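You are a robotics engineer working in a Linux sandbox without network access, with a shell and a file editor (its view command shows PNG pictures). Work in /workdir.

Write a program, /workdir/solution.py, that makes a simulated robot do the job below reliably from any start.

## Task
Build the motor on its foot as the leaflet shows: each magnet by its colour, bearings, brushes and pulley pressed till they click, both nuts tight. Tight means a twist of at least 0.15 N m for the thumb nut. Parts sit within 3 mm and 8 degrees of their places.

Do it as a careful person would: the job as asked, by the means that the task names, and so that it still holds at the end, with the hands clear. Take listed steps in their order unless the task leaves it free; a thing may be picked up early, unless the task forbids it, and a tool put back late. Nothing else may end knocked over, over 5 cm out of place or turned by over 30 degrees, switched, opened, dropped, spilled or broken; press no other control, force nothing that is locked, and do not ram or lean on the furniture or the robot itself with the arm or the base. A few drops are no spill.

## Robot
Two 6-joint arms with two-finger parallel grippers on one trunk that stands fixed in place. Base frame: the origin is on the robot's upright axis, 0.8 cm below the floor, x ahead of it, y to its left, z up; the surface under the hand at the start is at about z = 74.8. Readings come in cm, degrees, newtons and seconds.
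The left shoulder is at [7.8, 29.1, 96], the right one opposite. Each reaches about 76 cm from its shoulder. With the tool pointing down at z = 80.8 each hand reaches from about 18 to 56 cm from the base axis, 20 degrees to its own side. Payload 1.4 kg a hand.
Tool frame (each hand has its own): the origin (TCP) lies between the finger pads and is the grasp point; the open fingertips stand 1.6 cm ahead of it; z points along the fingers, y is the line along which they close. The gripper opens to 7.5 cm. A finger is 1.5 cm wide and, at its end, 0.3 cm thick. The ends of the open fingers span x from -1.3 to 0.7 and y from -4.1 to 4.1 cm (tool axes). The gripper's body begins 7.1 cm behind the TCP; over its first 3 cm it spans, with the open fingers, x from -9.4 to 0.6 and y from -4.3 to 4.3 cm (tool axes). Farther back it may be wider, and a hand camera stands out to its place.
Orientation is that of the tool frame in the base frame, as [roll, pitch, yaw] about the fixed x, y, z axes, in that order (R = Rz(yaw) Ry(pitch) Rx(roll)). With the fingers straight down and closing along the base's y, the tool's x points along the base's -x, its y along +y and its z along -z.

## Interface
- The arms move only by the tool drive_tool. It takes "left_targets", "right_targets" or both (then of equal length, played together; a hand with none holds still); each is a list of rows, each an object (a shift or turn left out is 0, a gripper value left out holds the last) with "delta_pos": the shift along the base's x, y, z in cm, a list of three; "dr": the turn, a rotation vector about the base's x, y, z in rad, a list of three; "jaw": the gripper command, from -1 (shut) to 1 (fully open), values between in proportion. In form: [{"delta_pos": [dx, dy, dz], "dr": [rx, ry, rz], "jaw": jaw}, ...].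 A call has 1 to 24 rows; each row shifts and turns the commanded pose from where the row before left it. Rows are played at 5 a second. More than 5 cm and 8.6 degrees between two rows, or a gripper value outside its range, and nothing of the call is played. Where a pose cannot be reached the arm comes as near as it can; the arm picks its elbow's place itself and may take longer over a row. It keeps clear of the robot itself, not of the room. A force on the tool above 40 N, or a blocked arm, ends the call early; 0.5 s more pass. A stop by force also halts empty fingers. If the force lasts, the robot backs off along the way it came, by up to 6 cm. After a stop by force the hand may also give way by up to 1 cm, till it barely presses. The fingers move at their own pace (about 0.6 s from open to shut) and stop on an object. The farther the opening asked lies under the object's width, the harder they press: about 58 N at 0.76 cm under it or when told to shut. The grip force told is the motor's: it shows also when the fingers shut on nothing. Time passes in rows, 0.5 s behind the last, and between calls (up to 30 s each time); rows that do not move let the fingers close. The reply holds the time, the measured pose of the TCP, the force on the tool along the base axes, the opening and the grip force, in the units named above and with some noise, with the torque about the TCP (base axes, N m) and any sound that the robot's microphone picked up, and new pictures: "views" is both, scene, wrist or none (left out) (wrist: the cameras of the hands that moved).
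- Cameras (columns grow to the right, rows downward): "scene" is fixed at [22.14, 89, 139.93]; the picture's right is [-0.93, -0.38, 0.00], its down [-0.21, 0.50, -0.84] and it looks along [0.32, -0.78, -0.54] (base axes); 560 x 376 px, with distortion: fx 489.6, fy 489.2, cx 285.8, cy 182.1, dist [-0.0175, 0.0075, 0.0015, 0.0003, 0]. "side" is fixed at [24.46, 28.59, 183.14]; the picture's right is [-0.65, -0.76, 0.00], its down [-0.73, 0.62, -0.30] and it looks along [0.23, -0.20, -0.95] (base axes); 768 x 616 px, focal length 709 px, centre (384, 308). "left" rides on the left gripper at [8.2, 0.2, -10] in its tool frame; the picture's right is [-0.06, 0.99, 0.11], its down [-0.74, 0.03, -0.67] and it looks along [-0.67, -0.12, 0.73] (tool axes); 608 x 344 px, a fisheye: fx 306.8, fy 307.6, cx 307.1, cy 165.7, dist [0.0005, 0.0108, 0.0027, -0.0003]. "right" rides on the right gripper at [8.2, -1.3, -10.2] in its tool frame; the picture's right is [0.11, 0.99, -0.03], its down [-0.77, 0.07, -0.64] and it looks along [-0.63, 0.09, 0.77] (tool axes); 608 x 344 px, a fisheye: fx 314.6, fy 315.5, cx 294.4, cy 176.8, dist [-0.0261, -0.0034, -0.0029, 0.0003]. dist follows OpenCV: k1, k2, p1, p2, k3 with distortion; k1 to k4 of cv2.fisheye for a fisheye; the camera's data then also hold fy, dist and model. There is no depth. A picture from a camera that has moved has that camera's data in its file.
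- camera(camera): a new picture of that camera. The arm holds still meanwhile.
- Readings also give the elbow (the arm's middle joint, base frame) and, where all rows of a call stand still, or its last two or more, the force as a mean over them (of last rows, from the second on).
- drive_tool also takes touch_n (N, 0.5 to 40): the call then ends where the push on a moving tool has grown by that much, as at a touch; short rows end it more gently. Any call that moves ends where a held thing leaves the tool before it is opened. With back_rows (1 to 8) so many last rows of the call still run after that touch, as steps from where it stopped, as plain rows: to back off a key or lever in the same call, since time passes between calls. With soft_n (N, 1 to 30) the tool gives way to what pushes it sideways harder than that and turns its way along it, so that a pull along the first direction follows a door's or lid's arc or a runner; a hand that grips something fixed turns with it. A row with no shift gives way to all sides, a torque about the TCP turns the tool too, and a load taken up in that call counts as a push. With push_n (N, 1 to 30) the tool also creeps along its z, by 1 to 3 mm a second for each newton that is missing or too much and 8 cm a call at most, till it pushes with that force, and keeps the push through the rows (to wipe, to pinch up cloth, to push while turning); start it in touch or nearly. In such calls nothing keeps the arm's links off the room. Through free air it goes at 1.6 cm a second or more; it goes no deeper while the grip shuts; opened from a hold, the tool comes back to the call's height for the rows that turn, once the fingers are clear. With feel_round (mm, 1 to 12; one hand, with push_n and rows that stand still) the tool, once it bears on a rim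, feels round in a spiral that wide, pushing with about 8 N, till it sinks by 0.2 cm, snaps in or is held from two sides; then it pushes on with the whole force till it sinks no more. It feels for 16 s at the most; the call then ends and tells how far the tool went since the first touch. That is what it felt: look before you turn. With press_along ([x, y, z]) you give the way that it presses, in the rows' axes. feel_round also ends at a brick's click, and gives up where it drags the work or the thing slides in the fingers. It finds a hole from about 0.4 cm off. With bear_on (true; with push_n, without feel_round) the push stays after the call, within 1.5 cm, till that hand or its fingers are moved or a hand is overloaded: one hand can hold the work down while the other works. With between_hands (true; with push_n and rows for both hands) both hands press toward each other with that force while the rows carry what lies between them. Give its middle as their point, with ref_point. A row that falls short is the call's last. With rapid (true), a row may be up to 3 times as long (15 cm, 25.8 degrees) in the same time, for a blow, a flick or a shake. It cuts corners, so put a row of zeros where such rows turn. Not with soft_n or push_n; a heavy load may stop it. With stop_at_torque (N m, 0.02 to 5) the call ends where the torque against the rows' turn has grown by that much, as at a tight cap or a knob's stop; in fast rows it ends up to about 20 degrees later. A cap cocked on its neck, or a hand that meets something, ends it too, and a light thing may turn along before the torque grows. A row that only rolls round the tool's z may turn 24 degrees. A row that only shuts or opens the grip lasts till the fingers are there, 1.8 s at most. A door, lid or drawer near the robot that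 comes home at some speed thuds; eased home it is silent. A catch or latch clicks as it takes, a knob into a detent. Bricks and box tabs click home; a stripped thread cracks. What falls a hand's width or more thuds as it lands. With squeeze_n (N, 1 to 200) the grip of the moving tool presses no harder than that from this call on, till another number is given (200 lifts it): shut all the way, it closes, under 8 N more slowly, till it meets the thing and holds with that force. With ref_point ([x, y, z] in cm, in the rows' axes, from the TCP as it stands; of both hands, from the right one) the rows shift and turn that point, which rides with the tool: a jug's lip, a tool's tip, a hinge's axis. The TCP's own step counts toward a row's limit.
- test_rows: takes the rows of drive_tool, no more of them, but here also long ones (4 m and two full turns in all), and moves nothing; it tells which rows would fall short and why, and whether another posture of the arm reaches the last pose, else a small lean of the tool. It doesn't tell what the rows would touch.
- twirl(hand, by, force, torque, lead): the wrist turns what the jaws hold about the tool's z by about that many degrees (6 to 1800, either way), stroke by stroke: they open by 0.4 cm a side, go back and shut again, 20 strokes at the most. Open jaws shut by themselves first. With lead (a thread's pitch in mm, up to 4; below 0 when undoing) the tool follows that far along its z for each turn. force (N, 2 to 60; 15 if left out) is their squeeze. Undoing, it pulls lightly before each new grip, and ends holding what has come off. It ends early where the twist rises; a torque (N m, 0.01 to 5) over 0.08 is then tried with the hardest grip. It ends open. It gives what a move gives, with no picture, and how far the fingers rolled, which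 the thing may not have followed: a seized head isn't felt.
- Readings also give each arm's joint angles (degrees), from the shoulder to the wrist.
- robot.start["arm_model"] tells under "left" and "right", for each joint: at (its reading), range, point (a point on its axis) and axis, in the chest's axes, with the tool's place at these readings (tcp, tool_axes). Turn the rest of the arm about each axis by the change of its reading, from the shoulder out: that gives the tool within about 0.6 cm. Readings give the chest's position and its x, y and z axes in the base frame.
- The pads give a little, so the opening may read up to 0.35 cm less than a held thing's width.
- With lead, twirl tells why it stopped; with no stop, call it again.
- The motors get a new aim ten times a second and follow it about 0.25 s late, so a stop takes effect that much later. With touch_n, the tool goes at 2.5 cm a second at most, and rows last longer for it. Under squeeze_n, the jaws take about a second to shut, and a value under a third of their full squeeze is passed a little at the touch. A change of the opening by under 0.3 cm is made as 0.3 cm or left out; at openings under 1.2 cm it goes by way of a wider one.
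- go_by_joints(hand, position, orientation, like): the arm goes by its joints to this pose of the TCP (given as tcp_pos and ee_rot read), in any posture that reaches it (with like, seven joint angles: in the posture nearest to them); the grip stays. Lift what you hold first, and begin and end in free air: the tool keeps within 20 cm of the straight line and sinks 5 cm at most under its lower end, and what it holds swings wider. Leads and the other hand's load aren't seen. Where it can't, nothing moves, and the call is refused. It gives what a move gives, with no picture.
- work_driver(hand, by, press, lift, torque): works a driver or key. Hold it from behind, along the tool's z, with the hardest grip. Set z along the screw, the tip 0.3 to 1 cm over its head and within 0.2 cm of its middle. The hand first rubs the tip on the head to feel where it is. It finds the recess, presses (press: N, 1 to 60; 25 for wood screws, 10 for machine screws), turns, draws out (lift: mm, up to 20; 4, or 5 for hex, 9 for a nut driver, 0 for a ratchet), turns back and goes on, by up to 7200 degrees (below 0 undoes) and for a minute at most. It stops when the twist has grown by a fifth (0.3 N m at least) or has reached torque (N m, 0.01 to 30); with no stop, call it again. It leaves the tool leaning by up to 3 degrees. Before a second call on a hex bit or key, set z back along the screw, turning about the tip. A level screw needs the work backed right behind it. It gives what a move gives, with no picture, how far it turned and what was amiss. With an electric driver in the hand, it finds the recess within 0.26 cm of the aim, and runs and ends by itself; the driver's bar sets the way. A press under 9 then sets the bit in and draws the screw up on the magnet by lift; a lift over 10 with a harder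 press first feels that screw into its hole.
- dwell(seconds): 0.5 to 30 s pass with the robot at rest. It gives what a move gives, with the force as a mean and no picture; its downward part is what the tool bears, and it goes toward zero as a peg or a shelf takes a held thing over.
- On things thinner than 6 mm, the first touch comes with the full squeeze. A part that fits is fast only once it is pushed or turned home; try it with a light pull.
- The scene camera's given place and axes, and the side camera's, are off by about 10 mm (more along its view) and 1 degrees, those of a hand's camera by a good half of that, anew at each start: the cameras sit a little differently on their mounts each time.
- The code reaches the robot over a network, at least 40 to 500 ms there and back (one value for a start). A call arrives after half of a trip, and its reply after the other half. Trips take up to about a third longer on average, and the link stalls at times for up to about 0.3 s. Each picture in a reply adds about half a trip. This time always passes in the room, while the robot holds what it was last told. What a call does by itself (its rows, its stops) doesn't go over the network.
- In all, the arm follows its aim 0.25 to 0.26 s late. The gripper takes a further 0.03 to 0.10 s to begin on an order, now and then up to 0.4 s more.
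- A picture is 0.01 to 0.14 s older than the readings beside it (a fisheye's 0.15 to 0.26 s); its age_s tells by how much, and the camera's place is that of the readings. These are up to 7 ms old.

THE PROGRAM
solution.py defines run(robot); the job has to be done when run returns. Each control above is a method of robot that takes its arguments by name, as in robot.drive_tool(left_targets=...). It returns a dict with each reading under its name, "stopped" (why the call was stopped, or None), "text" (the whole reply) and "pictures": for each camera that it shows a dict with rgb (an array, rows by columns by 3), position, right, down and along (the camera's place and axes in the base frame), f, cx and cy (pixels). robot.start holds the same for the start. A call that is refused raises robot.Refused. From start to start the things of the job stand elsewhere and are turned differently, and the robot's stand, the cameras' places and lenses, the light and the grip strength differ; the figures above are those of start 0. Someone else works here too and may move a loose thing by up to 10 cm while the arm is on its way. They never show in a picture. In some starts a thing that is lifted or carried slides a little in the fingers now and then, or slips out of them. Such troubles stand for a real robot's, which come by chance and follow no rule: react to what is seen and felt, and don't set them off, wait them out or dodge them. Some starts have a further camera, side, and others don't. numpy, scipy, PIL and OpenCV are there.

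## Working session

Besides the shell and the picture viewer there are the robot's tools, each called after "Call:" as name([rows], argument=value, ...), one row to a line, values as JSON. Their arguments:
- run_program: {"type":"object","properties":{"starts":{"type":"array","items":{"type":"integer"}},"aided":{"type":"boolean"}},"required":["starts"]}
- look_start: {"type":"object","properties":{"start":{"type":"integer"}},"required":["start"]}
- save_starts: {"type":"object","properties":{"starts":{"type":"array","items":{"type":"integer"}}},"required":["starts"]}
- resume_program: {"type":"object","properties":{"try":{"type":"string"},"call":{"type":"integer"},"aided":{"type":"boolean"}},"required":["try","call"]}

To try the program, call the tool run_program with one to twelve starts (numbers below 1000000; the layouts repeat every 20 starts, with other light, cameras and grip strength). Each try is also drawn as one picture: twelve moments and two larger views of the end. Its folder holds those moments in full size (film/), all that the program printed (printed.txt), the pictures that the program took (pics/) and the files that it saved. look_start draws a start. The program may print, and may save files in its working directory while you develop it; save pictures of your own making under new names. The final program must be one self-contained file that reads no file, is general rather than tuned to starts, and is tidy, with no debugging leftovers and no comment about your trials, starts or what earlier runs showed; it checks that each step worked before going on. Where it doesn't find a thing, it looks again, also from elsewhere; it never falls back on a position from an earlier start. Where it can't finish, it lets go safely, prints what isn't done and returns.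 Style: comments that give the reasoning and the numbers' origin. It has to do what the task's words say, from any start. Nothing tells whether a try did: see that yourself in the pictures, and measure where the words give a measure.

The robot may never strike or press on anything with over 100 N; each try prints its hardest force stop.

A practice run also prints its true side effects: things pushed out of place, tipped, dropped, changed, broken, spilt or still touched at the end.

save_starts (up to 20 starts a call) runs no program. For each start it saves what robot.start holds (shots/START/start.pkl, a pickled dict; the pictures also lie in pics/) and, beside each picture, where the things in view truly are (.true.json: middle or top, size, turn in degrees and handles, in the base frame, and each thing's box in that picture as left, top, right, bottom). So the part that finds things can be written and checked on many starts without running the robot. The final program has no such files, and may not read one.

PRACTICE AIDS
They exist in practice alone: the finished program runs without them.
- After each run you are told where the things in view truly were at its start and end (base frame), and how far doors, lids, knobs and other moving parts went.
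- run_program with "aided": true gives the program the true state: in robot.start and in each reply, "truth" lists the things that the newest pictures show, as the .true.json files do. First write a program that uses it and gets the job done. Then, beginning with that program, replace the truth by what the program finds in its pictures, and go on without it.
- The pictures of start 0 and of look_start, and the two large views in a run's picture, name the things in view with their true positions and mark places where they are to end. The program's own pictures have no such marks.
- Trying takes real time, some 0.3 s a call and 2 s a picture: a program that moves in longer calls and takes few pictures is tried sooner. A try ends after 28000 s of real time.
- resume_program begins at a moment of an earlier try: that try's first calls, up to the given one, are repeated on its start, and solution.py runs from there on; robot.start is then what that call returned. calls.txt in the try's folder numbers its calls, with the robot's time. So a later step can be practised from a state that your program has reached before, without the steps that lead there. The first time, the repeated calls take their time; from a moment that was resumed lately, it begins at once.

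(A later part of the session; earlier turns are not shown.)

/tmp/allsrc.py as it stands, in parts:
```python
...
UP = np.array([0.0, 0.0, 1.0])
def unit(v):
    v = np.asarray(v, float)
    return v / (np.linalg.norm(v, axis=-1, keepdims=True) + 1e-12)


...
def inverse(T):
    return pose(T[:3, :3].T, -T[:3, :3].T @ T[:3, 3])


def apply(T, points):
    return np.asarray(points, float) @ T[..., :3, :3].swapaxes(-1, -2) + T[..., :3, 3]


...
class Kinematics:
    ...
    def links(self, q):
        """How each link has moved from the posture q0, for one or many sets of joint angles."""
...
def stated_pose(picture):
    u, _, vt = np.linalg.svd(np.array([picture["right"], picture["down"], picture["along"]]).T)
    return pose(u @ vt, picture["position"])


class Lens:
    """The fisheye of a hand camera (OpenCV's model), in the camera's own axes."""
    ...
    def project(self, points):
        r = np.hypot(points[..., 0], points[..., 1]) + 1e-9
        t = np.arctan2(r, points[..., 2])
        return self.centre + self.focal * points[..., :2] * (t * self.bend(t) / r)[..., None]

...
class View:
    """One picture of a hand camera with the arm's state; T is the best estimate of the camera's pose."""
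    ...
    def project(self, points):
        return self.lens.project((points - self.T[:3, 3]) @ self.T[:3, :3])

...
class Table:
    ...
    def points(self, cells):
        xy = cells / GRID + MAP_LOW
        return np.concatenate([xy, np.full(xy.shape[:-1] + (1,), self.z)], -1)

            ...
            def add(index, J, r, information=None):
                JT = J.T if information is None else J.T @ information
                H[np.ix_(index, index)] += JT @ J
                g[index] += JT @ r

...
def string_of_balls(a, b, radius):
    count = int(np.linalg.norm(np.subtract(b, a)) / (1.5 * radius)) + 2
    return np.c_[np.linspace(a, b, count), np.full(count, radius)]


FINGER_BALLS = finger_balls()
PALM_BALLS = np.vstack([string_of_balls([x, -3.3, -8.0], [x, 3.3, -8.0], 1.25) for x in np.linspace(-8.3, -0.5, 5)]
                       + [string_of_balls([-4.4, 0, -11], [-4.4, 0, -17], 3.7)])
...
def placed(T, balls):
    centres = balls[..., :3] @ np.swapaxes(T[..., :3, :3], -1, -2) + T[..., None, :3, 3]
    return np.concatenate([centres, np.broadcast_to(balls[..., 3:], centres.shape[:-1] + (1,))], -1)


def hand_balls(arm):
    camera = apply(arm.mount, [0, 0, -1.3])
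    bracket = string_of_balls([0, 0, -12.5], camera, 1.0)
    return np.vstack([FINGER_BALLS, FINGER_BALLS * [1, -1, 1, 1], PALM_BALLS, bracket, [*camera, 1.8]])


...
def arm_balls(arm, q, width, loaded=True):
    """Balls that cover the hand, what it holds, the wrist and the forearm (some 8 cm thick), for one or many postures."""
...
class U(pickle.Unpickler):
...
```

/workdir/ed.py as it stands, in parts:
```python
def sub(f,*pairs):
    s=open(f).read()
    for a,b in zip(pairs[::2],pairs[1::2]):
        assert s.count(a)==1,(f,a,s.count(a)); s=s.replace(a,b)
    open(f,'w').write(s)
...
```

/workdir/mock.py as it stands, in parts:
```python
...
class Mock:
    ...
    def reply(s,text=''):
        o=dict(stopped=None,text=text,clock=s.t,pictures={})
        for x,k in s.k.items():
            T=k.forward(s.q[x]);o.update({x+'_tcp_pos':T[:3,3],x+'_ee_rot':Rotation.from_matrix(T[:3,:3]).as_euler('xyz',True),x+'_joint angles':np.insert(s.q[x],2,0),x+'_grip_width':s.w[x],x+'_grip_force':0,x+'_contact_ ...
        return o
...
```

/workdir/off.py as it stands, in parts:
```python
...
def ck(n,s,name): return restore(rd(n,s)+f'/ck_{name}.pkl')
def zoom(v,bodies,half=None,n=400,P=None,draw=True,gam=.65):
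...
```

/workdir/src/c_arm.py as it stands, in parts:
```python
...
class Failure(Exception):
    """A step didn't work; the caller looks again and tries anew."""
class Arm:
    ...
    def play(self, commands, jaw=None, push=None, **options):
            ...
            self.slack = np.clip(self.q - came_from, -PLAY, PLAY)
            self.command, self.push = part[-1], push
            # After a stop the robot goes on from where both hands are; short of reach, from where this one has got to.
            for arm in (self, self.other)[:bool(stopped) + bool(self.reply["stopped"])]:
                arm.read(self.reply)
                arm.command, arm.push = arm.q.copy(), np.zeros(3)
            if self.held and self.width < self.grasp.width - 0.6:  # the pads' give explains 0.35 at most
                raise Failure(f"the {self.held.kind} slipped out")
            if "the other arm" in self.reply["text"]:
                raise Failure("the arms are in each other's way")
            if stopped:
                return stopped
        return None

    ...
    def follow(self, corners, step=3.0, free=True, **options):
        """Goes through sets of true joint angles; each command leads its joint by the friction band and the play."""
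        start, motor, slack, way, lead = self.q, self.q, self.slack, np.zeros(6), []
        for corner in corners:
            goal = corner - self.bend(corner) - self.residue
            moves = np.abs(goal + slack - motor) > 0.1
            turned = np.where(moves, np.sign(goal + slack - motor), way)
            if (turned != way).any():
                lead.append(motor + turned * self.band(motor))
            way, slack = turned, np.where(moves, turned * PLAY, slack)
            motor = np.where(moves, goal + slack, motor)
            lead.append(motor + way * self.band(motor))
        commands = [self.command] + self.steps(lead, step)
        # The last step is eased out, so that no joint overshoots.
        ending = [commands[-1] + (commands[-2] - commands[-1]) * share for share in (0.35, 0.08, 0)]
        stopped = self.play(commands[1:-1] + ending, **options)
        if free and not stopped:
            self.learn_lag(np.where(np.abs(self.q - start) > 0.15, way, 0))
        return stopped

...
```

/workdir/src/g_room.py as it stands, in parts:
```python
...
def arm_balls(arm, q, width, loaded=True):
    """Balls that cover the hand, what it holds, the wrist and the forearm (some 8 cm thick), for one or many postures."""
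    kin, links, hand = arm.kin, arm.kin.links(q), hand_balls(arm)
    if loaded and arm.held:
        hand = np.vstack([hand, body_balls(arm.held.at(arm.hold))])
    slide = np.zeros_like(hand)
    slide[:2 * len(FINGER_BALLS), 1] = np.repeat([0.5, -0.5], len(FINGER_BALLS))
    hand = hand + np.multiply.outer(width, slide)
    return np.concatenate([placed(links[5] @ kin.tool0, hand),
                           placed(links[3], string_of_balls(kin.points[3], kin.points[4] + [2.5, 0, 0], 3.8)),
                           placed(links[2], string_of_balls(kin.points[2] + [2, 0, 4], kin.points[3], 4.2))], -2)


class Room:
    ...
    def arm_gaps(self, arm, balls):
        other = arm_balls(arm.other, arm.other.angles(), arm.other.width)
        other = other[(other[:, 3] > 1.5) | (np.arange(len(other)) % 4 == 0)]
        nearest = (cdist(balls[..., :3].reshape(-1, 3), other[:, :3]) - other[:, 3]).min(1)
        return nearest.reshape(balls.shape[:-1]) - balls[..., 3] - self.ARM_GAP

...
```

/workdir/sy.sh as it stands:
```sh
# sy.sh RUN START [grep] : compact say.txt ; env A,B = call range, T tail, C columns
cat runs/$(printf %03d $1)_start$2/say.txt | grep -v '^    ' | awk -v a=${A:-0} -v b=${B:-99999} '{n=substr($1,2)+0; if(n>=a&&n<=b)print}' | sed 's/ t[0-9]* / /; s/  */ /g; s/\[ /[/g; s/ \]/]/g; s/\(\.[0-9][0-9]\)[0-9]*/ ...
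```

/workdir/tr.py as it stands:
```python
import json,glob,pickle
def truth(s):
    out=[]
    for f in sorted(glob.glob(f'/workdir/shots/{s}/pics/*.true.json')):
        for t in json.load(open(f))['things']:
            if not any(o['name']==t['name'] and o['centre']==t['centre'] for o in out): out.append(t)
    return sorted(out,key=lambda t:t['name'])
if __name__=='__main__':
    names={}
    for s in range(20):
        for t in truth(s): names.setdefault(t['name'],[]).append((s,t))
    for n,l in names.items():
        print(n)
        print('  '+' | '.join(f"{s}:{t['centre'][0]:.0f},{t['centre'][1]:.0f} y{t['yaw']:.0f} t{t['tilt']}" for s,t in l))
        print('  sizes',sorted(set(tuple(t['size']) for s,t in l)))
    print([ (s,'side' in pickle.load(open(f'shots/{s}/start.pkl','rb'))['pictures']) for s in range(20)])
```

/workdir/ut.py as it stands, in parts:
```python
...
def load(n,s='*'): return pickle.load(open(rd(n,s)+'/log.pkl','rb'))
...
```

```bash
cd /workdir && export OMP_NUM_THREADS=1 && cat > t_.py <<'E'
from off import *
A=np.load('/tmp/pairs.npy')
w=ck(37,75,'05');L,R=w.arms
k=L.kin;print(k.points.round(1),k.tool0[:3,3].round(1))
def parts(arm,q,wd):
    B=arm_balls(arm,q,wd,False);nh=len(hand_balls(arm));kin=arm.kin;links=kin.links(q)
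    nw=len(string_of_balls(kin.points[3], kin.points[4] + [2.5, 0, 0], 3.8))
    nf=2*len(FINGER_BALLS)
    return dict(fing=B[:nf],palm=B[nf:nf+len(PALM_BALLS)],cam=B[nf+len(PALM_BALLS):nh],wrist=B[nh:nh+nw],fore=B[nh+nw:],upper=placed(links[1],string_of_balls(kin.points[1],kin.points[2],4.0)))
def gaps(r):
    a,b=parts(L,r[4:10],r[16]),parts(R,r[10:16],r[17])
    return sorted([((cdist(x[:,:3],y[:,:3])-x[:,3:]-y[:,3]).min(),i,j) for i,x in a.items() for j,y in b.items()])
for r in A[A[:,3]>0]:
    print(r[:4].astype(int),' '.join('%s-%s %.1f'%(i,j,g) for g,i,j in gaps(r)[:4]), r[4:16].round().astype(int))
E
python3 t_.py 2>&1 | head -70
```

```text
[[  6.   30.   91.9]
 [  8.   30.   96. ]
 [  8.   30.  122.4]
 [ 32.5  30.  128.4]
 [ 36.4  30.  121. ]
 [ 32.5  30.  117.5]] [ 28.1  30.  104.4]
[ 30  10 157   1] wrist-fing 0.7 palm-fing 5.1 wrist-palm 6.4 fing-fing 6.5 [ 44  34 107  30 109  55  13  42  86  53  30 111]
[ 30  10 741   1] cam-fing 0.2 upper-wrist 0.6 upper-fing 4.4 upper-palm 4.8 [ 17  12 102  67  95  27  88  37  78  48 151 -72]
[ 30  10 743   1] cam-fing 0.2 upper-wrist 0.6 upper-fing 4.4 upper-palm 4.8 [ 17  12 102  67  95  27  88  37  78  48 151 -72]
[ 30  10 745   1] cam-fing 0.2 upper-wrist 0.6 upper-fing 4.4 upper-palm 4.8 [ 17  12 102  67  95  27  88  37  78  48 151 -72]
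[ 30  10 747   1] cam-fing 0.2 upper-wrist 0.6 upper-fing 4.4 upper-palm 4.8 [ 17  12 102  67  95  27  88  37  78  48 151 -72]
[ 30  10 749   1] cam-fing 0.2 upper-wrist 0.6 upper-fing 4.4 upper-palm 4.8 [ 17  12 102  67  95  27  88  37  78  48 151 -72]
[ 30  10 751   1] cam-fing 0.2 upper-wrist 0.6 upper-fing 4.4 upper-palm 4.8 [ 18  13 101  67  95  27  88  37  78  48 151 -72]
[ 30  10 753   1] cam-fing 0.2 upper-wrist 0.6 upper-fing 4.4 upper-palm 4.8 [ 18  13 101  67  95  27  88  37  78  48 151 -72]
[ 30  10 758   1] upper-fing -0.2 upper-palm 3.5 fore-fing 7.6 upper-wrist 9.1 [ 32  24  91  63  94  51  98  27  86  26 161 -90]
[ 30  10 760   1] upper-fing -0.2 upper-palm 3.5 fore-fing 7.6 upper-wrist 9.1 [ 32  24  91  63  94  51  98  27  86  26 161 -90]
[ 30  10 762   1] upper-fing -0.2 upper-palm 3.5 fore-fing 7.6 upper-wrist 9.1 [ 32  24  91  63  94  51  98  27  86  26 161 -90]
[ 30  10 764   1] upper-fing -0.2 upper-palm 3.5 fore-fing 7.6 upper-wrist 9.1 [ 32  24  91  63  94  51  98  27  86  26 161 -90]
[ 30  10 766   1] upper-fing -0.2 upper-palm 3.5 fore-fing 7.6 upper-wrist 9.1 [ 32  24  91  63  94  51  98  27  86  26 161 -90]
[ 30  10 768   1] upper-fing -0.2 upper-palm 3.5 fore-fing 7.6 upper-wrist 9.1 [ 32  24  91  63  94  51  98  27  86  26 161 -90]
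[ 30  10 772   1] upper-fing -0.2 upper-palm 3.5 fore-fing 7.6 upper-wrist 9.1 [ 32  24  91  61  95  42  98  27  86  26 161 -90]
[ 31  37 947   1] fore-wrist 4.4 upper-wrist 4.9 fore-fing 8.8 fore-palm 9.1 [ 15  58  75  40  52 106  61  30  71  74 115  30]
[ 32  29 648   1] fore-wrist 4.7 upper-wrist 6.2 upper-palm 9.7 upper-fing 10.4 [  6  62  46  48  88  -6  55  45  59  63  88 -22]
[ 36  60 838   1] fore-wrist 4.3 upper-wrist 6.7 fore-fore 9.1 cam-fing 10.3 [ 18  57  71  43  51 110  56  33  80  72 119  35]
[ 36  65 479   3] upper-cam 1.2 fore-wrist 4.2 fore-fing 5.6 palm-fing 5.7 [ -4  17 113  21  87 -94  71  49  65  13 103  73]
[ 36  65 480   2] palm-fing 41.7 fing-fing 42.1 palm-palm 43.3 fing-palm 43.8 [ -4  17 113  21  87 -94  13  23  90  50  96  31]
[ 36  65 793   3] upper-cam 0.5 upper-wrist 2.7 upper-fing 2.9 upper-palm 3.3 [  7  24 100  39  92 -90  74  38  82   5 101  78]
[ 36  65 794   2] palm-fing 34.8 fing-fing 35.1 wrist-fing 36.5 palm-palm 36.7 [  7  24 100  39  92 -90  13  20  93  50  95  29]
[  36   65 1360    1] fing-wrist 1.0 palm-wrist 2.9 fing-fing 4.4 fing-palm 4.9 [  44   40   66   62   83 -110   24   11  136   15   63   70]
[ 36  69 239   1] wrist-cam 1.6 fing-cam 1.7 palm-cam 1.7 fing-fing 6.2 [ 36  26 100  46  96 -35  24  65  49  69  55  94]
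[  37   46 2336    1] fing-upper 0.5 palm-upper 4.8 cam-upper 7.2 fing-fore 7.6 [  62   48   64   22   56   88  -12   62   52   -7   74 -109]
[  37   46 2341    1] fing-upper -0.2 palm-upper 3.4 cam-upper 5.6 wrist-upper 7.1 [ 68  51  59  21  58  83 -23  47  95  78 117   2]
[ 37  75 980   1] fore-upper 1.8 wrist-upper 2.2 fore-fore 4.6 wrist-fore 5.0 [ 66  62  49  57 143 -42  22  49  51  52 106 -64]
[ 37  75 981   1] fore-upper 1.8 wrist-upper 2.2 fore-fore 4.5 wrist-fore 4.9 [ 66  62  49  57 143 -42  22  49  52  52 106 -65]
[ 37  75 982   1] fore-upper 1.8 wrist-upper 2.2 fore-fore 4.5 wrist-fore 4.9 [ 66  62  49  57 143 -42  22  49  52  52 106 -65]
[  37   76 1533    1] upper-wrist 5.0 fore-wrist 5.4 fore-fore 9.7 upper-fore 10.4 [ 17  65  45  44  86 -14  58  34  86  57  90 -71]
```

```bash
cd /workdir && export OMP_NUM_THREADS=1 && cat > t_.py <<'E'
from off import *
A=np.load('/tmp/pairs.npy')
w=ck(37,75,'05');L,R=w.arms
for a in (L,R): a.kin.shift=np.zeros(3)
for r in A[A[:,3]>0]:
    if tuple(r[:3].astype(int)) in [(31,37,947),(32,29,648),(36,60,838),(37,76,1533),(37,75,980),(36,65,479),(30,10,741)]:
        l,m=L.kin.links(r[4:10]),R.kin.links(r[10:16])
        a,b,la,lb=(L,R,l,m) if r[1]!=75 else (R,L,m,l)
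        el=apply(la[1],a.kin.points[2])
        print(r[:3].astype(int),'elbow in wrist link (from J4):',(apply(inverse(lb[3]),el)-b.kin.points[3]).round(1),' J4,J5end in fore link (from elbow):',(apply(inverse(la[2]),apply(lb[3],b.kin.points[3]))-a.kin.points[2]).round(1),(apply(inverse(la[2]),apply(lb[3],b.kin.points[4]+[2.5,0,0]))-a.kin.points[2]).round(1))
# smallest elbow-to-wrist distances in unrefused poses
B=A[A[:,3]==0]
l,m=L.kin.links(B[:,4:10]),R.kin.links(B[:,10:16])
for a,b,la,lb in ((L,R,l,m),(R,L,m,l)):
    el=placed(la[1],np.r_[a.kin.points[2],0][None])[:,0,:3]
    W=placed(lb[3],string_of_balls(b.kin.points[3], b.kin.points[4] + [2.5, 0, 0], 3.8))
    d=np.linalg.norm(W[...,:3]-el[:,None],axis=-1).min(1)
    seen=set()
    for i in d.argsort()[:600]:
        if tuple(B[i,:2]) in seen: continue
        seen.add(tuple(B[i,:2]))
        if len(seen)<7: print(a.side,B[i,:3].astype(int),'%.1f'%d[i],(apply(inverse(lb[3][i]),el[i])-b.kin.points[3]).round(1),(apply(inverse(la[2][i]),apply(lb[3][i],b.kin.points[4]+[2.5,0,0]))-a.kin.points[2]).round(1))
E
python3 t_.py 2>&1 | head -40
```

```text
[ 30  10 741] elbow in wrist link (from J4): [17.5 -4.9  4.3]  J4,J5end in fore link (from elbow): [  3.1 -16.2  -8.8] [  3.3  -8.1 -14.4]
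[ 31  37 947] elbow in wrist link (from J4): [ 17.1   5.3 -11.3]  J4,J5end in fore link (from elbow): [ -6.1 -18.8   7.7] [ -0.2 -11.9   3.9]
[ 32  29 648] elbow in wrist link (from J4): [13.7 11.8 -9.1]  J4,J5end in fore link (from elbow): [  1.2 -19.2   6.6] [  6.5 -12.2   2.2]
[ 36  60 838] elbow in wrist link (from J4): [15.1 10.5 -2.4]  J4,J5end in fore link (from elbow): [  2.5 -17.1   6.6] [  8.7 -11.5   1.3]
[ 36  65 479] elbow in wrist link (from J4): [18.3 10.9 -3.3]  J4,J5end in fore link (from elbow): [ 11.4 -17.   -6.8] [14.1 -8.  -3.8]
[ 37  75 980] elbow in wrist link (from J4): [ 6.5 -2.9  7.3]  J4,J5end in fore link (from elbow): [ 4.1  5.1 -7.9] [  5.3  -2.7 -13.8]
[  37   76 1533] elbow in wrist link (from J4): [16.4  7.2 -4.4]  J4,J5end in fore link (from elbow): [  1.2 -17.9   4.3] [  5.3 -11.4  -1.7]
left [  35   79 1549] 10.2 [16.3  2.1 -5.6] [ 1.  -9.9 -2.5]
left [ 23   0 221] 10.7 [16.1  0.4 -2.8] [ 2.  -8.8 -5.7]
left [  31   39 1136] 11.7 [10.8  5.2  3.5] [ 8.3  3.2 -9.2]
left [  33   53 1041] 11.8 [16.4  5.1 -3.8] [  3.5 -10.7  -3.3]
left [  36   66 1212] 11.8 [ 17.3   1.3 -12. ] [  0.2 -11.8   0.8]
left [ 25   2 240] 11.9 [17.4  2.  -3.3] [  0.8 -11.5  -2.7]
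right [ 37  75 984] 10.2 [ 6.6 -2.9  7.3] [  5.6  -2.6 -13.7]
right [28 19 85] 11.0 [16.9 -3.5 -6.5] [ 7.   6.4 -5.6]
right [  36   65 1970] 12.5 [18.7 -2.  -6.4] [ 0.8 12.2 -2.3]
right [ 30   3 842] 12.6 [13.2 -6.2  1.2] [ 7.2  9.3 -4.6]
right [  36   68 1025] 13.4 [18.6 -4.5 -3.8] [ 2.3 13.2 -1.3]
right [ 31  21 423] 13.9 [11.8 -9.6  1.5] [11.2  6.1 -6.2]
```

```bash
cd /workdir && ls runs/038_start82/film | head -20; python3 -c "
import cv2,glob,numpy as np
f=sorted(glob.glob('runs/038_start82/film/*.png'))
a=[cv2.imread(x) for x in (f[3],f[9])]
print(a[0].shape)
cv2.imwrite('/tmp/v.png',np.hstack([cv2.resize(x,None,fx=700/x.shape[1],fy=700/x.shape[1],interpolation=cv2.INTER_CUBIC) for x in a]))"
```

```text
00_0s.png
01_52s.png
02_142s.png
03_236s.png
04_373s.png
05_592s.png
06_962s.png
07_1186s.png
08_1462s.png
09_1805s.png
10_2225s.png
11_2695s.png
(400, 640, 3)
```

```bash
cd /workdir && export OMP_NUM_THREADS=1 && cat > t_.py <<'E'
from off import *
A=np.load('/tmp/pairs.npy')
w=ck(37,75,'05');L,R=w.arms
print(np.percentile(np.r_[A[:,5],A[:,11]],[50,90,99,99.9,100]),L.kin.range.round())
for a in (L,R): a.kin.shift=np.zeros(3)
B=A[(A[:,3]==0)&(A[:,0]>=33)][::3]
out=[]
for r in B:
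    a,b=arm_balls(L,r[4:10],r[16],False),arm_balls(R,r[10:16],r[17],False)
    a,b=a[(a[:,3]>1.5)|(np.arange(len(a))%4==0)],b[(b[:,3]>1.5)|(np.arange(len(b))%4==0)]
    u=[placed(k.kin.links(q)[1],string_of_balls(k.kin.points[1]+[0,0,7],k.kin.points[2],4.0)) for k,q in((L,r[4:10]),(R,r[10:16]))]
    g=lambda x,y:(cdist(x[:,:3],y[:,:3])-x[:,3:]-y[:,3]).min()
    out.append([g(a,b),min(g(u[0],b),g(u[1],a))])
out=np.array(out);print(np.percentile(out,[0,.02,.1,.3,1,3,10],axis=0).T)
E
python3 t_.py 2>&1 | head -40
```

```text
[29.9 52.7 69.7 76.6 85.5] [[-148.  173.]
 [ -88.  118.]
 [   2.  175.]
 [ -85.   88.]
 [   2.  175.]
 [-121.  112.]]
[[ 0.85  0.88  2.21  3.15  4.07  5.08  6.64]
 [ 0.02  0.1   2.73  6.83 11.89 16.27 20.72]]
```

View /tmp/v.png

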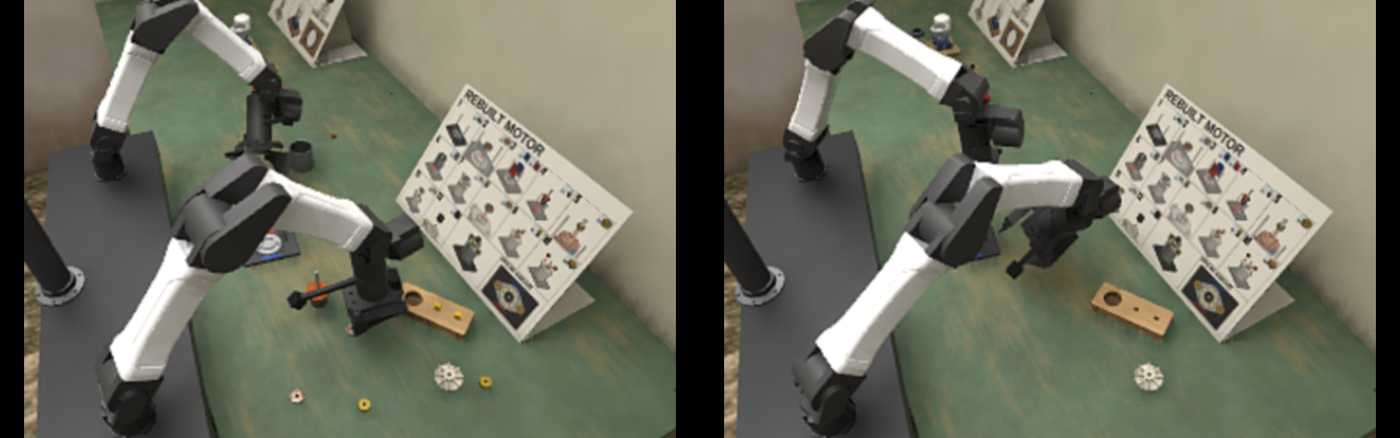

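```bash
cd /workdir && export OMP_NUM_THREADS=1 && cat ed.py && cat > t_.py <<'E'
from off import *
A=np.load('/tmp/pairs.npy')
w=ck(37,75,'05');L,R=w.arms
for a in (L,R): a.kin.shift=np.zeros(3)
seen=set()
for r in A[A[:,3]>0]:
    for a,b,qa,qb,wd in ((L,R,r[4:10],r[10:16],r[17]),(R,L,r[10:16],r[4:10],r[16])):
        hs=np.arange(0,27,1.);U=placed(a.kin.links(qa)[1],np.c_[a.kin.points[1]+np.outer(hs,UP),0*hs])
        B=arm_balls(b,qb,wd,False);d=(cdist(U[:,:3],B[:,:3])-B[:,3]).min(1)
        key=(*r[:2],round(d.min()))
        if d.min()<7 and key not in seen: seen.add(key);print(r[:3].astype(int),a.side,'at',hs[d.argmin()],'dist %.1f'%d.min())
E
python3 t_.py 2>&1 | head -20; grep -n "arm_balls\|arm_room" src/*.py | cut -c1-170
```

```text
def sub(f,*pairs):
    s=open(f).read()
    for a,b in zip(pairs[::2],pairs[1::2]):
        assert s.count(a)==1,(f,a,s.count(a)); s=s.replace(a,b)
    open(f,'w').write(s)
def between(f,a,b,new):
    s=open(f).read();assert s.count(a)==1,(f,a,s.count(a));i=s.index(a);j=s.index(b,i+1) if b else len(s)
    open(f,'w').write(s[:i]+new+s[j:])
[ 30  10 741] left at 12.0 dist 4.3
[ 30  10 758] left at 12.0 dist 3.4
[ 36  65 479] left at 1.0 dist 5.4
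[ 36  65 793] left at 2.0 dist 4.0
[  37   46 2336] right at 16.0 dist 4.3
[  37   46 2341] right at 12.0 dist 3.4
[ 37  75 980] right at 23.0 dist 5.4
src/g_room.py:46:def arm_balls(arm, q, width, loaded=True):
src/g_room.py:99:        other = arm_balls(arm.other, arm.other.angles(), arm.other.width)
src/g_room.py:112:        ends = arm_balls(arm, np.array([start, goal]), width)
src/g_room.py:116:            travel = np.linalg.norm(np.diff(arm_balls(arm, np.linspace(a, b, 4), width), axis=0), axis=-1).sum(0).max()
src/g_room.py:119:                balls = arm_balls(arm, part, width)
src/h_grasp.py:137:def arm_room(arm, count):
src/h_grasp.py:143:    return balls + np.outer(arm_room(arm, balls.shape[-2]), [0, 0, 0, 1])
src/h_grasp.py:150:        balls = arm_balls(arm, arm.kin.solve(shifted(poses[left], rise * UP))[0], openings[left], loaded=False)
src/h_grasp.py:151:        need = arm_room(arm, balls.shape[1])
src/i_find.py:72:        balls = arm_balls(other, other.kin.solve(tool)[0], width, loaded=False)
src/i_watch.py:39:        balls = arm_balls(arm, q, OPEN)[:, ::-every]
src/i_watch.py:58:        view, apart = Outlook(arm, arm.kin.forward(q), OPEN), room.arm_gaps(arm, arm_balls(arm, q, OPEN)).min()
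src/j_hands.py:163:        balls = arm_balls(arm, q, width)
src/j_hands.py:177:        free = self.room.arm_gaps(arm, arm_balls(arm, q, width)).min() > 0.5
src/j_hands.py:197:        if not polite and self.room.arm_gaps(arm, arm_balls(arm, np.array(corners), arm.width)).min() < 0.5:
src/j_hands.py:559:                balls = np.vstack(swollen(arm, arm_balls(arm, arm.kin.solve([T, shifted(T, 3 * UP)])[0], min(width + 1, OPEN))))
src/l_drag.py:93:                hand = swollen(arm, arm_balls(arm, q, grasp.opening))
src/m_job.py:65:            if self.room.arm_gaps(arm, arm_balls(arm, drag.angles, OPEN)).min() < 2:
```

```bash
cd /workdir && cp /tmp/final_v1.py /workdir/final_v1.py.txt && python3 - <<'E'
from ed import *
sub('src/g_room.py',
'''    """Balls that cover the hand, what it holds, the wrist and the forearm (some 8 cm thick), for one or many postures."""''',
'''    """Balls that cover the hand, what it holds, and the arm (some 8 cm thick, 12 at the elbow), for one or many postures."""''',
'''kin.points[2] + [2, 0, 4], kin.points[3], 4.2))], -2)''',
'''kin.points[2] + [2, 0, 4], kin.points[3], 4.2)),
                           placed(links[2], np.array([[*kin.points[2] + [2, 0, 2], 6.0]])),
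                           placed(links[1], string_of_balls(kin.points[1] + [0, 0, 9], kin.points[2], 4.0))], -2)''',
'''        other = other[(other[:, 3] > 1.5) | (np.arange(len(other)) % 4 == 0)]
''',
'''        shoulder = [*arm.other.kin.base + 4 * UP, 7.0]
        other = np.vstack([other[(other[:, 3] > 1.5) | (np.arange(len(other)) % 4 == 0)], shoulder])
''')
sub('src/c_arm.py',
'''            if "the other arm" in self.reply["text"]:
                raise Failure("the arms are in each other's way")
''','',
'''        if free and not stopped:
''','''        if "the other arm" in self.reply["text"]:
            raise Failure("the arms are in each other's way")
        if free and not stopped:
''')
E
grep -h -B4 "slipped out" runs/03[3-7]_start*/say.txt | grep -E "pick|slipped|width|TEXT" | sed 's/<.*//; s/  */ /g' | cut -c1-170 | head -70
```

```text
#468 t825 pick blue magnet left lean 40 open 6.2 [ 0. 0.06 -0.07 0.03] sup 0.55
#480 t837 width 4.37 4.41 skew 0 moved [-0.01 -0.02 0.06 0.05] sup 0.58
#484 t850 TEXT ['stopped in row 5 (left hand): the held thing left the tool; the commanded pose is now the measured one'] ['stopped in row 5 (left hand)']
#484 t850 FAILURE the blue magnet slipped out ['fit_magnet', 'bring', 'go', 'follow', 'play'] 
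#814 t1215 pick shield left lean 22 open 7.5 [-0. 0.01 0.1 -0. ] sup 0.60
#822 t1224 width 5.69 5.79 skew 0 moved [-0. -0.03 -0.02 0. ] sup 0.57
#823 t1228 TEXT ['stopped in row 9 (left hand): the held thing left the tool; the commanded pose is now the measured one'] ['stopped in row 9 (left hand)']
#823 t1228 FAILURE the shield slipped out ['fit_shield', 'bring', 'fetch', 'lift', 'slide', 'glide', 'follow', 'play'] 
#535 t930 pick can left lean 10 open 7.2 [ 0. 0.01 0. -0.01] sup 0.40
#551 t947 width 5.32 5.36 skew 0 moved [-0.02 -0.01 -0.03 -0.02] sup 0.41
#553 t953 TEXT ['stopped in row 11 (left hand): the held thing left the tool; the commanded pose is now the measured one'] ['stopped in row 11 (left hand)']
#553 t953 FAILURE the can slipped out ['fit_can', 'bring', 'go', 'follow', 'play'] 
#46 t123 pick shield left lean 18 open 7.5 [ 0. -0.01 0.07 -0.01] sup 0.58
#54 t132 width 6.05 6.17 skew -0 moved [ 0. 0.1 -0.01 -0.01] sup 0.51
#55 t136 TEXT ['stopped in row 7 (left hand): the held thing left the tool; the commanded pose is now the measured one'] ['stopped in row 7 (left hand)']
#55 t136 FAILURE the shield slipped out ['place_foot', 'put_aside', 'fetch', 'lift', 'slide', 'glide', 'follow', 'play'] 
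#170 t418 pick bearing right lean 9 open 4.1 [-0.02 -0.03 -0.02 -0. ] sup 0.56
#188 t439 width 2.18 2.33 skew 0 moved [-0.03 -0.02 -0.02 0.02] sup 0.55
#195 t455 FAILURE the bearing slipped out ['fit_lower_bearing', 'bring', 'play'] 
#680 t1290 pick shield right lean 10 open 7.5 [-0. -0.03 0.09 -0. ] sup 0.58
#689 t1302 width 5.6 5.68 skew 0 moved [-0.01 -0. 0.01 0. ] sup 0.58
#695 t1317 FAILURE the shield slipped out ['fit_shield', 'bring', 'play'] 
#201 t398 pick red magnet right lean -1 open 6.1 [ 0.01 -0.01 0.01 -0.01] sup 0.46
#212 t410 width 4.25 4.29 skew 0 moved [-0.01 0.03 0.03 -0.01] sup 0.40
#220 t430 FAILURE the red magnet slipped out ['fit_magnet', 'bring', 'play'] 
#1639 t2943 pick fan left lean 21 open 6.8 [-0. -0.06 -0.07 0.01] sup 0.54
#1656 t2961 width 4.91 4.97 skew -1 moved [0.01 0.05 0.09 0.04] sup 0.49
#1662 t2976 FAILURE the fan slipped out ['fit_fan', 'onto_shaft', 'bring', 'play'] 
#384 t888 pick blue magnet right lean 18 open 4.9 [ 0.02 0.02 -0.05 0.02] sup 0.57
#393 t901 width 4.26 4.31 skew -0 moved [ 0. 0.01 -0.01 0.01] sup 0.53
#401 t923 FAILURE the blue magnet slipped out ['fit_magnet', 'bring', 'play'] 
#429 t1005 pick blue magnet left lean 50 open 4.9 [-0. -0.02 0.06 0.01] sup 0.63
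#446 t1026 width 4.28 4.31 skew -1 moved [0.05 0.3 0.23 0.02] sup 0.61
#449 t1035 TEXT ['stopped in row 6 (left hand): the held thing left the tool; the commanded pose is now the measured one'] ['stopped in row 6 (left hand)']
#449 t1035 FAILURE the blue magnet slipped out ['fit_magnet', 'bring', 'bring', 'fetch', 'set_down', 'go', 'follow', 'play'] 
#1745 t2912 width 2.23 2.39 skew -0 moved [-0.01 0.01 0.03 0.01] sup 0.45
#1750 t2924 TEXT ['heard: thud'] ['heard']
#1751 t2925 FAILURE the pulley slipped out ['fit_pulley', 'onto_shaft', 'bring', 'play'] 
#109 t228 pick foot left lean 16 open 4.8 [-0. 0.01 0.03 0. ] sup 0.48
#126 t248 width 3.62 3.62 skew -0 moved [ 0. 0.01 -0.02 0.01] sup 0.33
#129 t264 TEXT ['stopped in row 12 (left hand): the held thing left the tool; the commanded pose is now the measured one'] ['stopped in row 12 (left hand)']
#129 t264 FAILURE the foot slipped out ['place_foot', 'glide', 'follow', 'play'] 
#147 t320 pick foot left lean 16 open 4.8 [-0. 0. 0.02 0. ] sup 0.43
#159 t336 width 3.68 3.61 skew 0 moved [-0.01 0.04 0. 0.03] sup 0.36
#160 t343 TEXT ['stopped in row 24 (left hand): the held thing left the tool; the commanded pose is now the measured one'] ['stopped in row 24 (left hand)']
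#160 t343 FAILURE the foot slipped out ['place_foot', 'glide', 'follow', 'play'] 
#440 t740 pick red magnet left lean 26 open 4.7 [-0.01 -0. 0.01 0.01] sup 0.51
#457 t755 width 3.94 4.07 skew 0 moved [-0.01 0.02 0.03 0.02] sup 0.46
#458 t758 TEXT ['stopped in row 7 (left hand): the held thing left the tool; the commanded pose is now the measured one'] ['stopped in row 7 (left hand)']
#458 t758 FAILURE the red magnet slipped out ['fit_magnet', 'bring', 'bring', 'fetch', 'lift', 'slide', 'glide', 'follow', 'play'] 
#551 t918 pick blue magnet left lean 46 open 5.9 [ 0. -1.39 0.32 -0.15] sup 0.43
#562 t930 width 3.83 4.07 skew 0 moved [-0.02 -0.04 -0.06 -0.19] sup 0.50
#565 t940 TEXT ['stopped in row 4 (left hand): the held thing left the tool; the commanded pose is now the measured one'] ['stopped in row 4 (left hand)']
#565 t940 FAILURE the blue magnet slipped out ['fit_magnet', 'bring', 'bring', 'fetch', 'set_down', 'go', 'follow', 'play'] 
#755 t1284 pick blue magnet left lean -2 open 5.9 [ 0.01 -0.02 -0.04 -0. ] sup 0.45
#773 t1300 width 3.94 4.07 skew 1 moved [-0.01 0.07 -0.01 -0.01] sup 0.43
#775 t1304 TEXT ['stopped in row 1 (left hand): the held thing left the tool; the commanded pose is now the measured one'] ['stopped in row 1 (left hand)']
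#775 t1304 FAILURE the blue magnet slipped out ['fit_magnet', 'bring', 'bring', 'go', 'follow', 'play'] 
#960 t1634 pick blue magnet left lean -3 open 5.9 [-0. -0.04 -0.05 -0. ] sup 0.46
#971 t1645 width 3.94 4.07 skew 0 moved [-0.01 0.13 -0.02 -0. ] sup 0.47
#973 t1650 TEXT ['stopped in row 7 (left hand): the held thing left the tool; the commanded pose is now the measured one'] ['stopped in row 7 (left hand)']
#973 t1650 FAILURE the blue magnet slipped out ['fit_magnet', 'bring', 'bring', 'go', 'follow', 'play'] 
#1324 t2223 pick can left lean 7 open 7.2 [ 0. -0.02 -0.06 -0.01] sup 0.41
#1332 t2231 width 5.38 5.45 skew 0 moved [ 0. 0.09 -0.02 -0. ] sup 0.46
#1341 t2252 FAILURE the can slipped out ['fit_can', 'bring', 'play'] 
#1652 t2854 pick brush right lean -26 open 2.9 [-0. 0.01 0.01 -0.01] sup 0.58
#1669 t2869 width 1.01 1.11 skew -0 moved [-0.01 0.09 0.06 -0.01] sup 0.52
#1677 t2889 FAILURE the brush slipped out ['fit_brush', 'bring', 'play'] 
#865 t1450 pick shield left lean 11 open 7.5 [-0. -0.01 -0.01 -0. ] sup 0.55
#870 t1457 width 5.78 5.86 skew -0 moved [ 0.01 -0. -0.02 -0.01] sup 0.55
```

```bash
cd /workdir && export OMP_NUM_THREADS=1 && cat > t_.py <<'E'
import pickle,glob,numpy as np
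for f in sorted(glob.glob('runs/03*/log.pkl')):
    L=pickle.load(open(f,'rb'));out=[]
    g=[o[s+'_grip_force'] for _,k,o in L for s in('left','right') if s+'_targets' in k and o[s+'_grip_force']>20 and o[s+'_grip_width']>1]
    for i,(nm,k,o) in enumerate(L):
        if 'left the tool' in o.get('text',''):
            s='left' if 'left_targets' in k else 'right'
            p=[x[2] for x in L[max(i-6,0):i] if x[0]!='camera']
            R=k[s+'_targets'];row=int(o['text'].split('stopped in row ')[1].split()[0])
            out.append('#%d w%s->%.1f v%.1f'%(i,[x[s+'_grip_width'] for x in p[-2:]],o[s+'_grip_width'],max(np.linalg.norm(r['delta_pos']) for r in R[max(row-3,0):row])))
    if g: print(f[5:16],'%.0f'%np.median(g),*out) if out else print(f[14:16].strip('/'),'%.0f'%np.median(g),end=' | ')
E
python3 t_.py | cut -c1-420 | head -40; A=430 B=1000 T=60 C=140 sh sy.sh 36 65 "pick|hold change|slipped|found|rests" | sed 's/<.*//'
```

```text
10 54 | 030_start11 60 #250 w[4.41, 4.41]->0.0 v0.8 #284 w[4.43, 4.43]->0.0 v1.3 #657 w[6.01, 6.01]->0.0 v1.8
030_start3/ 58 #1215 w[4.0, 2.05]->0.0 v0.5 #1958 w[3.44, 2.06]->0.0 v0.1
4 53 | 5 59 | 6 53 | 030_start8/ 55 #454 w[4.33, 4.42]->0.0 v0.8
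9 58 | 21 59 | 031_start27 52 #360 w[6.37, 4.49]->0.0 v0.5
031_start32 60 #150 w[3.25, 3.2]->0.2 v0.7
031_start33 55 #81 w[4.56, 3.35]->0.0 v1.0 #1409 w[3.9, 1.99]->0.0 v0.5
031_start34 54 #110 w[6.05, 6.05]->0.0 v1.1
031_start35 59 #567 w[2.61, 0.72]->0.0 v0.6
031_start36 51 #1800 w[3.43, 3.43]->0.0 v0.8
37 55 | 39 51 | 20 58 | 23 58 | 29 58 | 032_start30 54 #1149 w[2.11, 2.11]->0.0 v1.6
032_start31 60 #354 w[4.41, 4.41]->0.0 v0.7
47 52 | 54 54 | 032_start57 55 #567 w[7.48, 5.75]->0.0 v0.5
22 52 | 40 58 | 41 59 | 50 54 | 52 60 | 53 55 | 55 59 | 56 51 | 58 59 | 034_start24 53 #484 w[4.37, 4.37]->0.0 v0.6
25 59 | 26 53 | 28 55 | 49 58 | 51 60 | 59 51 | 73 55 | 74 54 | 42 52 | 035_start43 58 #823 w[7.49, 5.69]->0.0 v0.5
67 52 | 70 54 | 035_start72 60 #553 w[5.32, 5.32]->0.0 v2.6
77 55 | 78 59 | 79 51 | 035_start94 54 #55 w[7.5, 6.05]->0.0 v0.8
60 58 | 61 59 | 036_start62 52 #449 w[4.28, 4.28]->0.0 v2.8
63 58 | 036_start64 53 #129 w[3.55, 3.58]->0.0 v0.3 #160 w[4.77, 3.68]->0.0 v0.2
036_start65 59 #458 w[4.64, 3.94]->0.0 v0.8 #565 w[3.83, 3.83]->0.0 v1.4 #775 w[3.94, 4.09]->0.0 v2.3 #973 w[3.94, 3.94]->0.0 v1.3
66 53 | 036_start68 55 #221 w[5.0, 4.29]->0.0 v0.5 #517 w[4.24, 4.24]->0.0 v1.4 #563 w[4.24, 4.24]->0.0 v0.7
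69 58 | 037_start44 53 #110 w[3.57, 3.57]->0.0 v0.3 #448 w[4.3, 4.3]->0.0 v2.6
45 59 | 46 53 | 037_start48 55 #213 w[4.29, 4.38]->0.0 v1.9 #529 w[4.29, 4.29]->0.0 v0.3
71 60 | 75 59 | 76 51 | 80 58 | 037_start81 59 #379 w[4.25, 4.25]->0.0 v0.2
#431 weight .6 hold change [.18 -.19 .4 -.01 -.02 -.02] sup .57 64 [.17 .23 .28 .14 .17 1.3]
#437 rests [. -.01 .1 .02] sup .56 
#440 pick red magnet left lean 26 open 4.7 [-.01 -. .01 .01] sup .51
#458 FAILURE the red magnet slipped out ['fit_magnet', 'bring', 'bring', 'fetch', 'lift', 'slide', 'glide', 'follow', 'play'] 
#479 found
#479 found red m[41.1 36.4]1/.57
#485 pick red magnet left lean 35 open 5.1 [-. -.01 -. .] sup .49
#509 weight .7 hold change [-1.2 -3.57 -.73 -.16 .08 -.05] sup .54 177 [.35 .15 .42 .06 .23 .11]
#551 pick blue magnet left lean 46 open 5.9 [. -1.39 .32 -.15] sup .43
#565 FAILURE the blue magnet slipped out ['fit_magnet', 'bring', 'bring', 'fetch', 'set_down', 'go', 'follow', 'play'] 
#588 found
#588 found blue [56. 35.4]0/.64
#590 pick blue magnet left lean 25 open 5.9 [-. -.04 -.02 .] sup .51
#604 weight .6 hold change [.2 -1.75 .13 -.05 .05 .03] sup .84 65 [.32 .22 .5 .94 .7 .6]
#610 rests [.01 .09 .16 .01] sup .59 
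#614 pick blue magnet right lean 43 open 5.9 [.01 .02 -.07 .02] sup .62
#623 weight .6 hold change [.03 -1.01 .02 -.02 -.02 .] sup .72 80 [.15 .18 .3 .15 .12 1.31]
#629 rests [.02 .12 -.1 .] sup .54 
#633 pick blue magnet left lean 7 open 4.7 [-.02 .04 .01 .] sup .43
#654 weight .6 hold change [.52 -1.16 -.22 -.07 -.01 .11] sup .46 156 [.25 .23 .39 .1 .13 .12]
#685 weight .6 hold change [-.21 -.51 -.43 -.01 -.02 -.] sup .41 171 [.25 .23 .32 .1 .14 .15]
#700 weight .7 hold change [-.68 -.07 -.1 .03 -.03 -.06] sup .42 129 [.24 .28 .32 .89 .17 .95]
#706 rests [-.01 -.03 -.01 .] sup .44 
#709 pick blue magnet left lean 46 open 5.9 [-. .02 -.03 .02] sup .43
#720 weight .5 hold change [.14 -.29 .48 .01 -.02 -.02] sup .50 148 [.47 .5 .15 .14 .12 1.29]
#726 rests [. -. -.01 .] sup .52 
#729 pick blue magnet left lean -27 open 5.9 [. . . .] sup .47
#747 weight .6 hold change [-.29 .23 -.28 .02 -.13 -.04] sup .56 132 [.51 .34 .47 .74 1.06 .14]
#753 rests [-.01 -.03 -.05 .02] sup .44 
#755 pick blue magnet left lean -2 open 5.9 [.01 -.02 -.04 -.] sup .45
#775 FAILURE the blue magnet slipped out ['fit_magnet', 'bring', 'bring', 'go', 'follow', 'play'] 
#793 found
#793 found blue [42.4 37.3]0/.67
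#798 pick blue magnet left lean 44 open 5.9 [. -.05 -.02 .02] sup .50
#813 weight .6 hold change [.37 -.19 .01 .01 .04 -.] sup .66 67 [.15 .22 .26 .13 .11 1.31]
#819 rests [.01 -.06 -.09 .02] sup .58 
#822 pick blue magnet left lean -4 open 5.9 [-. -. -. .01] sup .49
#841 weight .6 hold change [.33 -.3 .56 . .07 -.] sup .47 172 [.22 .2 .3 .09 .11 .15]
#858 weight .6 hold change [.05 .93 -.27 .05 -.02 -.07] sup .44 171 [.27 .2 .3 .08 .11 .15]
#875 weight .6 hold change [-.13 -1.11 -.13 -.06 .01 .04] sup .43 127 [.22 .2 .28 .13 .72 1.09]
#881 rests [.01 .2 .1 .01] sup .47 
#885 pick blue magnet left lean -34 open 5.9 [.01 -.01 -. .02] sup .61
#898 weight .5 hold change [-.31 .73 .25 -.06 .05 .09] sup .58 63 [.28 .41 .22 .6 1.18 .23]
#904 rests [-.02 -.17 .14 .01] sup .47 
#906 pick blue magnet left lean 23 open 5.9 [-. .03 -. .] sup .40
#930 weight .6 hold change [.2 -.02 -.9 .03 -.11 -.02] sup .38 171 [.16 .29 .16 .67 .93 .63]
#936 rests [.01 .02 .17 .] sup .41 
#939 pick blue magnet left lean -28 open 5.9 [-. . -.01 .] sup .50
#952 weight .6 hold change [-.17 .08 .16 -. .01 .02] sup .56 129 [.51 .34 .5 .73 1.08 .11]
#958 rests [. -.1 -.12 .01] sup .42 
#960 pick blue magnet left lean -3 open 5.9 [-. -.04 -.05 -.] sup .46
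#973 FAILURE the blue magnet slipped out ['fit_magnet', 'bring', 'bring', 'go', 'follow', 'play'] 
#994 found
#994 found blue [44.8 34.4]0/.66
#997 pick blue magnet left lean 42 open 5.9 [-.01 -.04 -.01 .02] sup .48
```

```bash
cd /workdir && export OMP_NUM_THREADS=1 && sed -n '/def perched/,/^    def \|^class /p' src/i_find.py | head -70; sed -n '/^SHAPES/,/^}/p' src/d_shapes.py | head -24; cat > t_.py <<'E'
from off import *
import json
fs=sorted(glob.glob('runs/038_start97/pics/*.png'),key=lambda f:int(os.path.basename(f).split('_')[0]))
print(len(fs),fs[-1])
P=np.array([34.8,-2.5,74.8]);out=[]
for f in fs[::-1][:120]:
    j=json.load(open(f[:-4]+'.json'));j['rgb']=cv2.imread(f)[:,:,::-1]
    class V: project=View.project
    v=V();v.lens=Lens(j);v.T=stated_pose(j);v.rgb=j['rgb']
    uv=v.project(P[None])[0];d=np.linalg.norm(v.T[:3,3]-P)
    if d<33 and 80<uv[0]<530 and 50<uv[1]<200 and all(unit(v.T[:3,3]-P)@unit(u.T[:3,3]-P)<.93 for u in out): out.append(v)
print(len(out))
cv2.imwrite('/tmp/v.png',np.hstack([zoom(v,[],8,340,P,False) for v in out[:4]]))
E
python3 t_.py
```

```text
    def perched(self, kind, scale):
        """Looks for a dropped part that hangs or leans on something in any pose. Returns a list of one body or none."""
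        points = self.near + np.stack(np.meshgrid(*[np.arange(-10, 10, 0.5)] * 2, np.arange(0.5, 14, 0.5)), -1)
        share = np.mean([maps[CHANNEL[KIT[kind][0]]][self.pixels(view, points)] for view, maps in zip(self.views, self.maps)], 0)
        radius, rng, found = SHAPES[kind].radius, np.random.default_rng(0), []
        merit = gaussian_filter(share ** 2 * (np.min([body.distance(points, 0.3) for body in self.known], 0) > 0.2), 0.7 * radius)
        shifts = np.array(list(itertools.product(np.linspace(-1, 1, 5), repeat=3))) * (0.25 * radius + 0.3)
        for _ in range(3):
            body = Body(kind, np.eye(4), scale)
            body.T = shifted(body.T, points.reshape(-1, 3)[merit.argmax()] - body.middle())
            merit[np.linalg.norm(points - body.middle(), axis=-1) < radius] = 0
            which, best = self.witnesses(body, 4), [(0.0, body)]
            # Turns are first drawn anyhow, and then ever closer round the best ones.
            for turn, count, reach in ((2.0, 100, 1.0), (0.25, 10, 0.6), (0.1, 6, 0.3)):
                for _, guess in best * count:
                    trial = guess.at(pose(rot(rng.normal(0, turn, 3)), guess.middle()) @ shifted(guess.T, -guess.middle()))
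                    shares = self.overlap(trial, which, reach * shifts)
                    best.append((shares.max(), trial.at(shifted(trial.T, reach * shifts[shares.argmax()]))))
                best = sorted(best, key=lambda pair: -pair[0])[:5]
            found += [(self.confirm(guess, which, anyhow=True), guess) for share, guess in best if share > 0.2]
        say("perched", kind, [("%.2f" % m, b.middle(), b.T[2, 2], self.fits_in(b), self.borne(b)) for m, b in sorted(found, key=lambda pair: -pair[0])[:1]], tr(kind))
        found.sort(key=lambda pair: -pair[0])
        return [body for merit, body in found if merit > 0.3 and self.fits_in(body) and self.borne(body)][:1]

    def borne(self, body):
SHAPES = {
    "foot": Shape(
        Prism("dark", 0, 0.3, oblong(9.0, 5.0)), Prism("dark", 0.3, 1.18, oblong(12.34, 8.34)),
        Prism("red", 1.18, 1.2, oblong(4.08, 0.82, 0, -3.54)), Prism("blue", 1.18, 1.2, oblong(4.08, 0.82, 0, 3.54)),
        Prism("light", 1.18, 1.53, circle(2.9)), Prism("light", 1.53, 2.17, circle(1.77), circle(1.29)),
        Prism("light", 1.53, 2.17, sector(1.7, 2.59, 0, 26)), Prism("light", 1.53, 2.17, sector(1.7, 2.59, 180, 26)),
        Prism("steel", 1.18, 9.55, circle(0.23, STUD)), Prism("steel", 1.18, 9.55, circle(0.23, -STUD))),
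    "bearing": Shape(Prism("steel", 0, 0.8, circle(1.19), circle(0.44)), Prism("orange", -0.01, 0.81, circle(1.0), circle(0.64))),
    "red magnet": Shape(Prism("red", 0, 4.4, sector(1.97, 2.55, 90, 58))),
    "blue magnet": Shape(Prism("blue", 0, 4.4, sector(1.97, 2.55, 90, 58))),
    "armature": Shape(
        Prism("steel", 0, 10.88, circle(0.39)), Prism("copper", 1.1, 4.7, circle(1.4)), Prism("steel", 1.5, 4.1, circle(1.66)),
        Prism("copper", 4.7, 5.08, circle(2.33))),
    "spacer": Shape(Prism("brass", 0, 0.8, circle(0.79), circle(0.43))),
    "can": Shape(Prism("steel", 0, 6.2, circle(2.89), circle(2.65))),
    "shield": Shape(
        Prism("light", 0, 0.85, hull(circle(2.9), circle(0.9, STUD), circle(0.9, -STUD)), circle(0.48), circle(0.29, STUD),
              circle(0.29, -STUD), oblong(0.84, 0.65, 0, WINDOW), oblong(0.84, 0.65, 0, -WINDOW)),
        Prism("light", 0.85, 1.28, circle(1.43), circle(1.23))),
    "brush": Shape(Prism("dark", 0, 1.72, oblong(0.8, 0.56)), Prism("yellow", 1.72, 2.95, oblong(1.18, 0.8))),
    "nut": Shape(Prism("brass", 0, 0.4, circle(0.6), circle(0.28)), Prism("brass", 0.4, 1.3, circle(1.08), circle(0.28))),
    "fan": Shape(
        Prism("cream", 0, 2.0, circle(0.92), circle(0.42)), Prism("cream", 0.8, 1.0, circle(2.5), circle(0.6)),
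        *[Prism("cream", 1.0, 1.8, oblong(1.7, 0.19, 1.64, 0, 45 * k)) for k in range(8)]),
299 runs/038_start97/pics/1134_right.png
10
```

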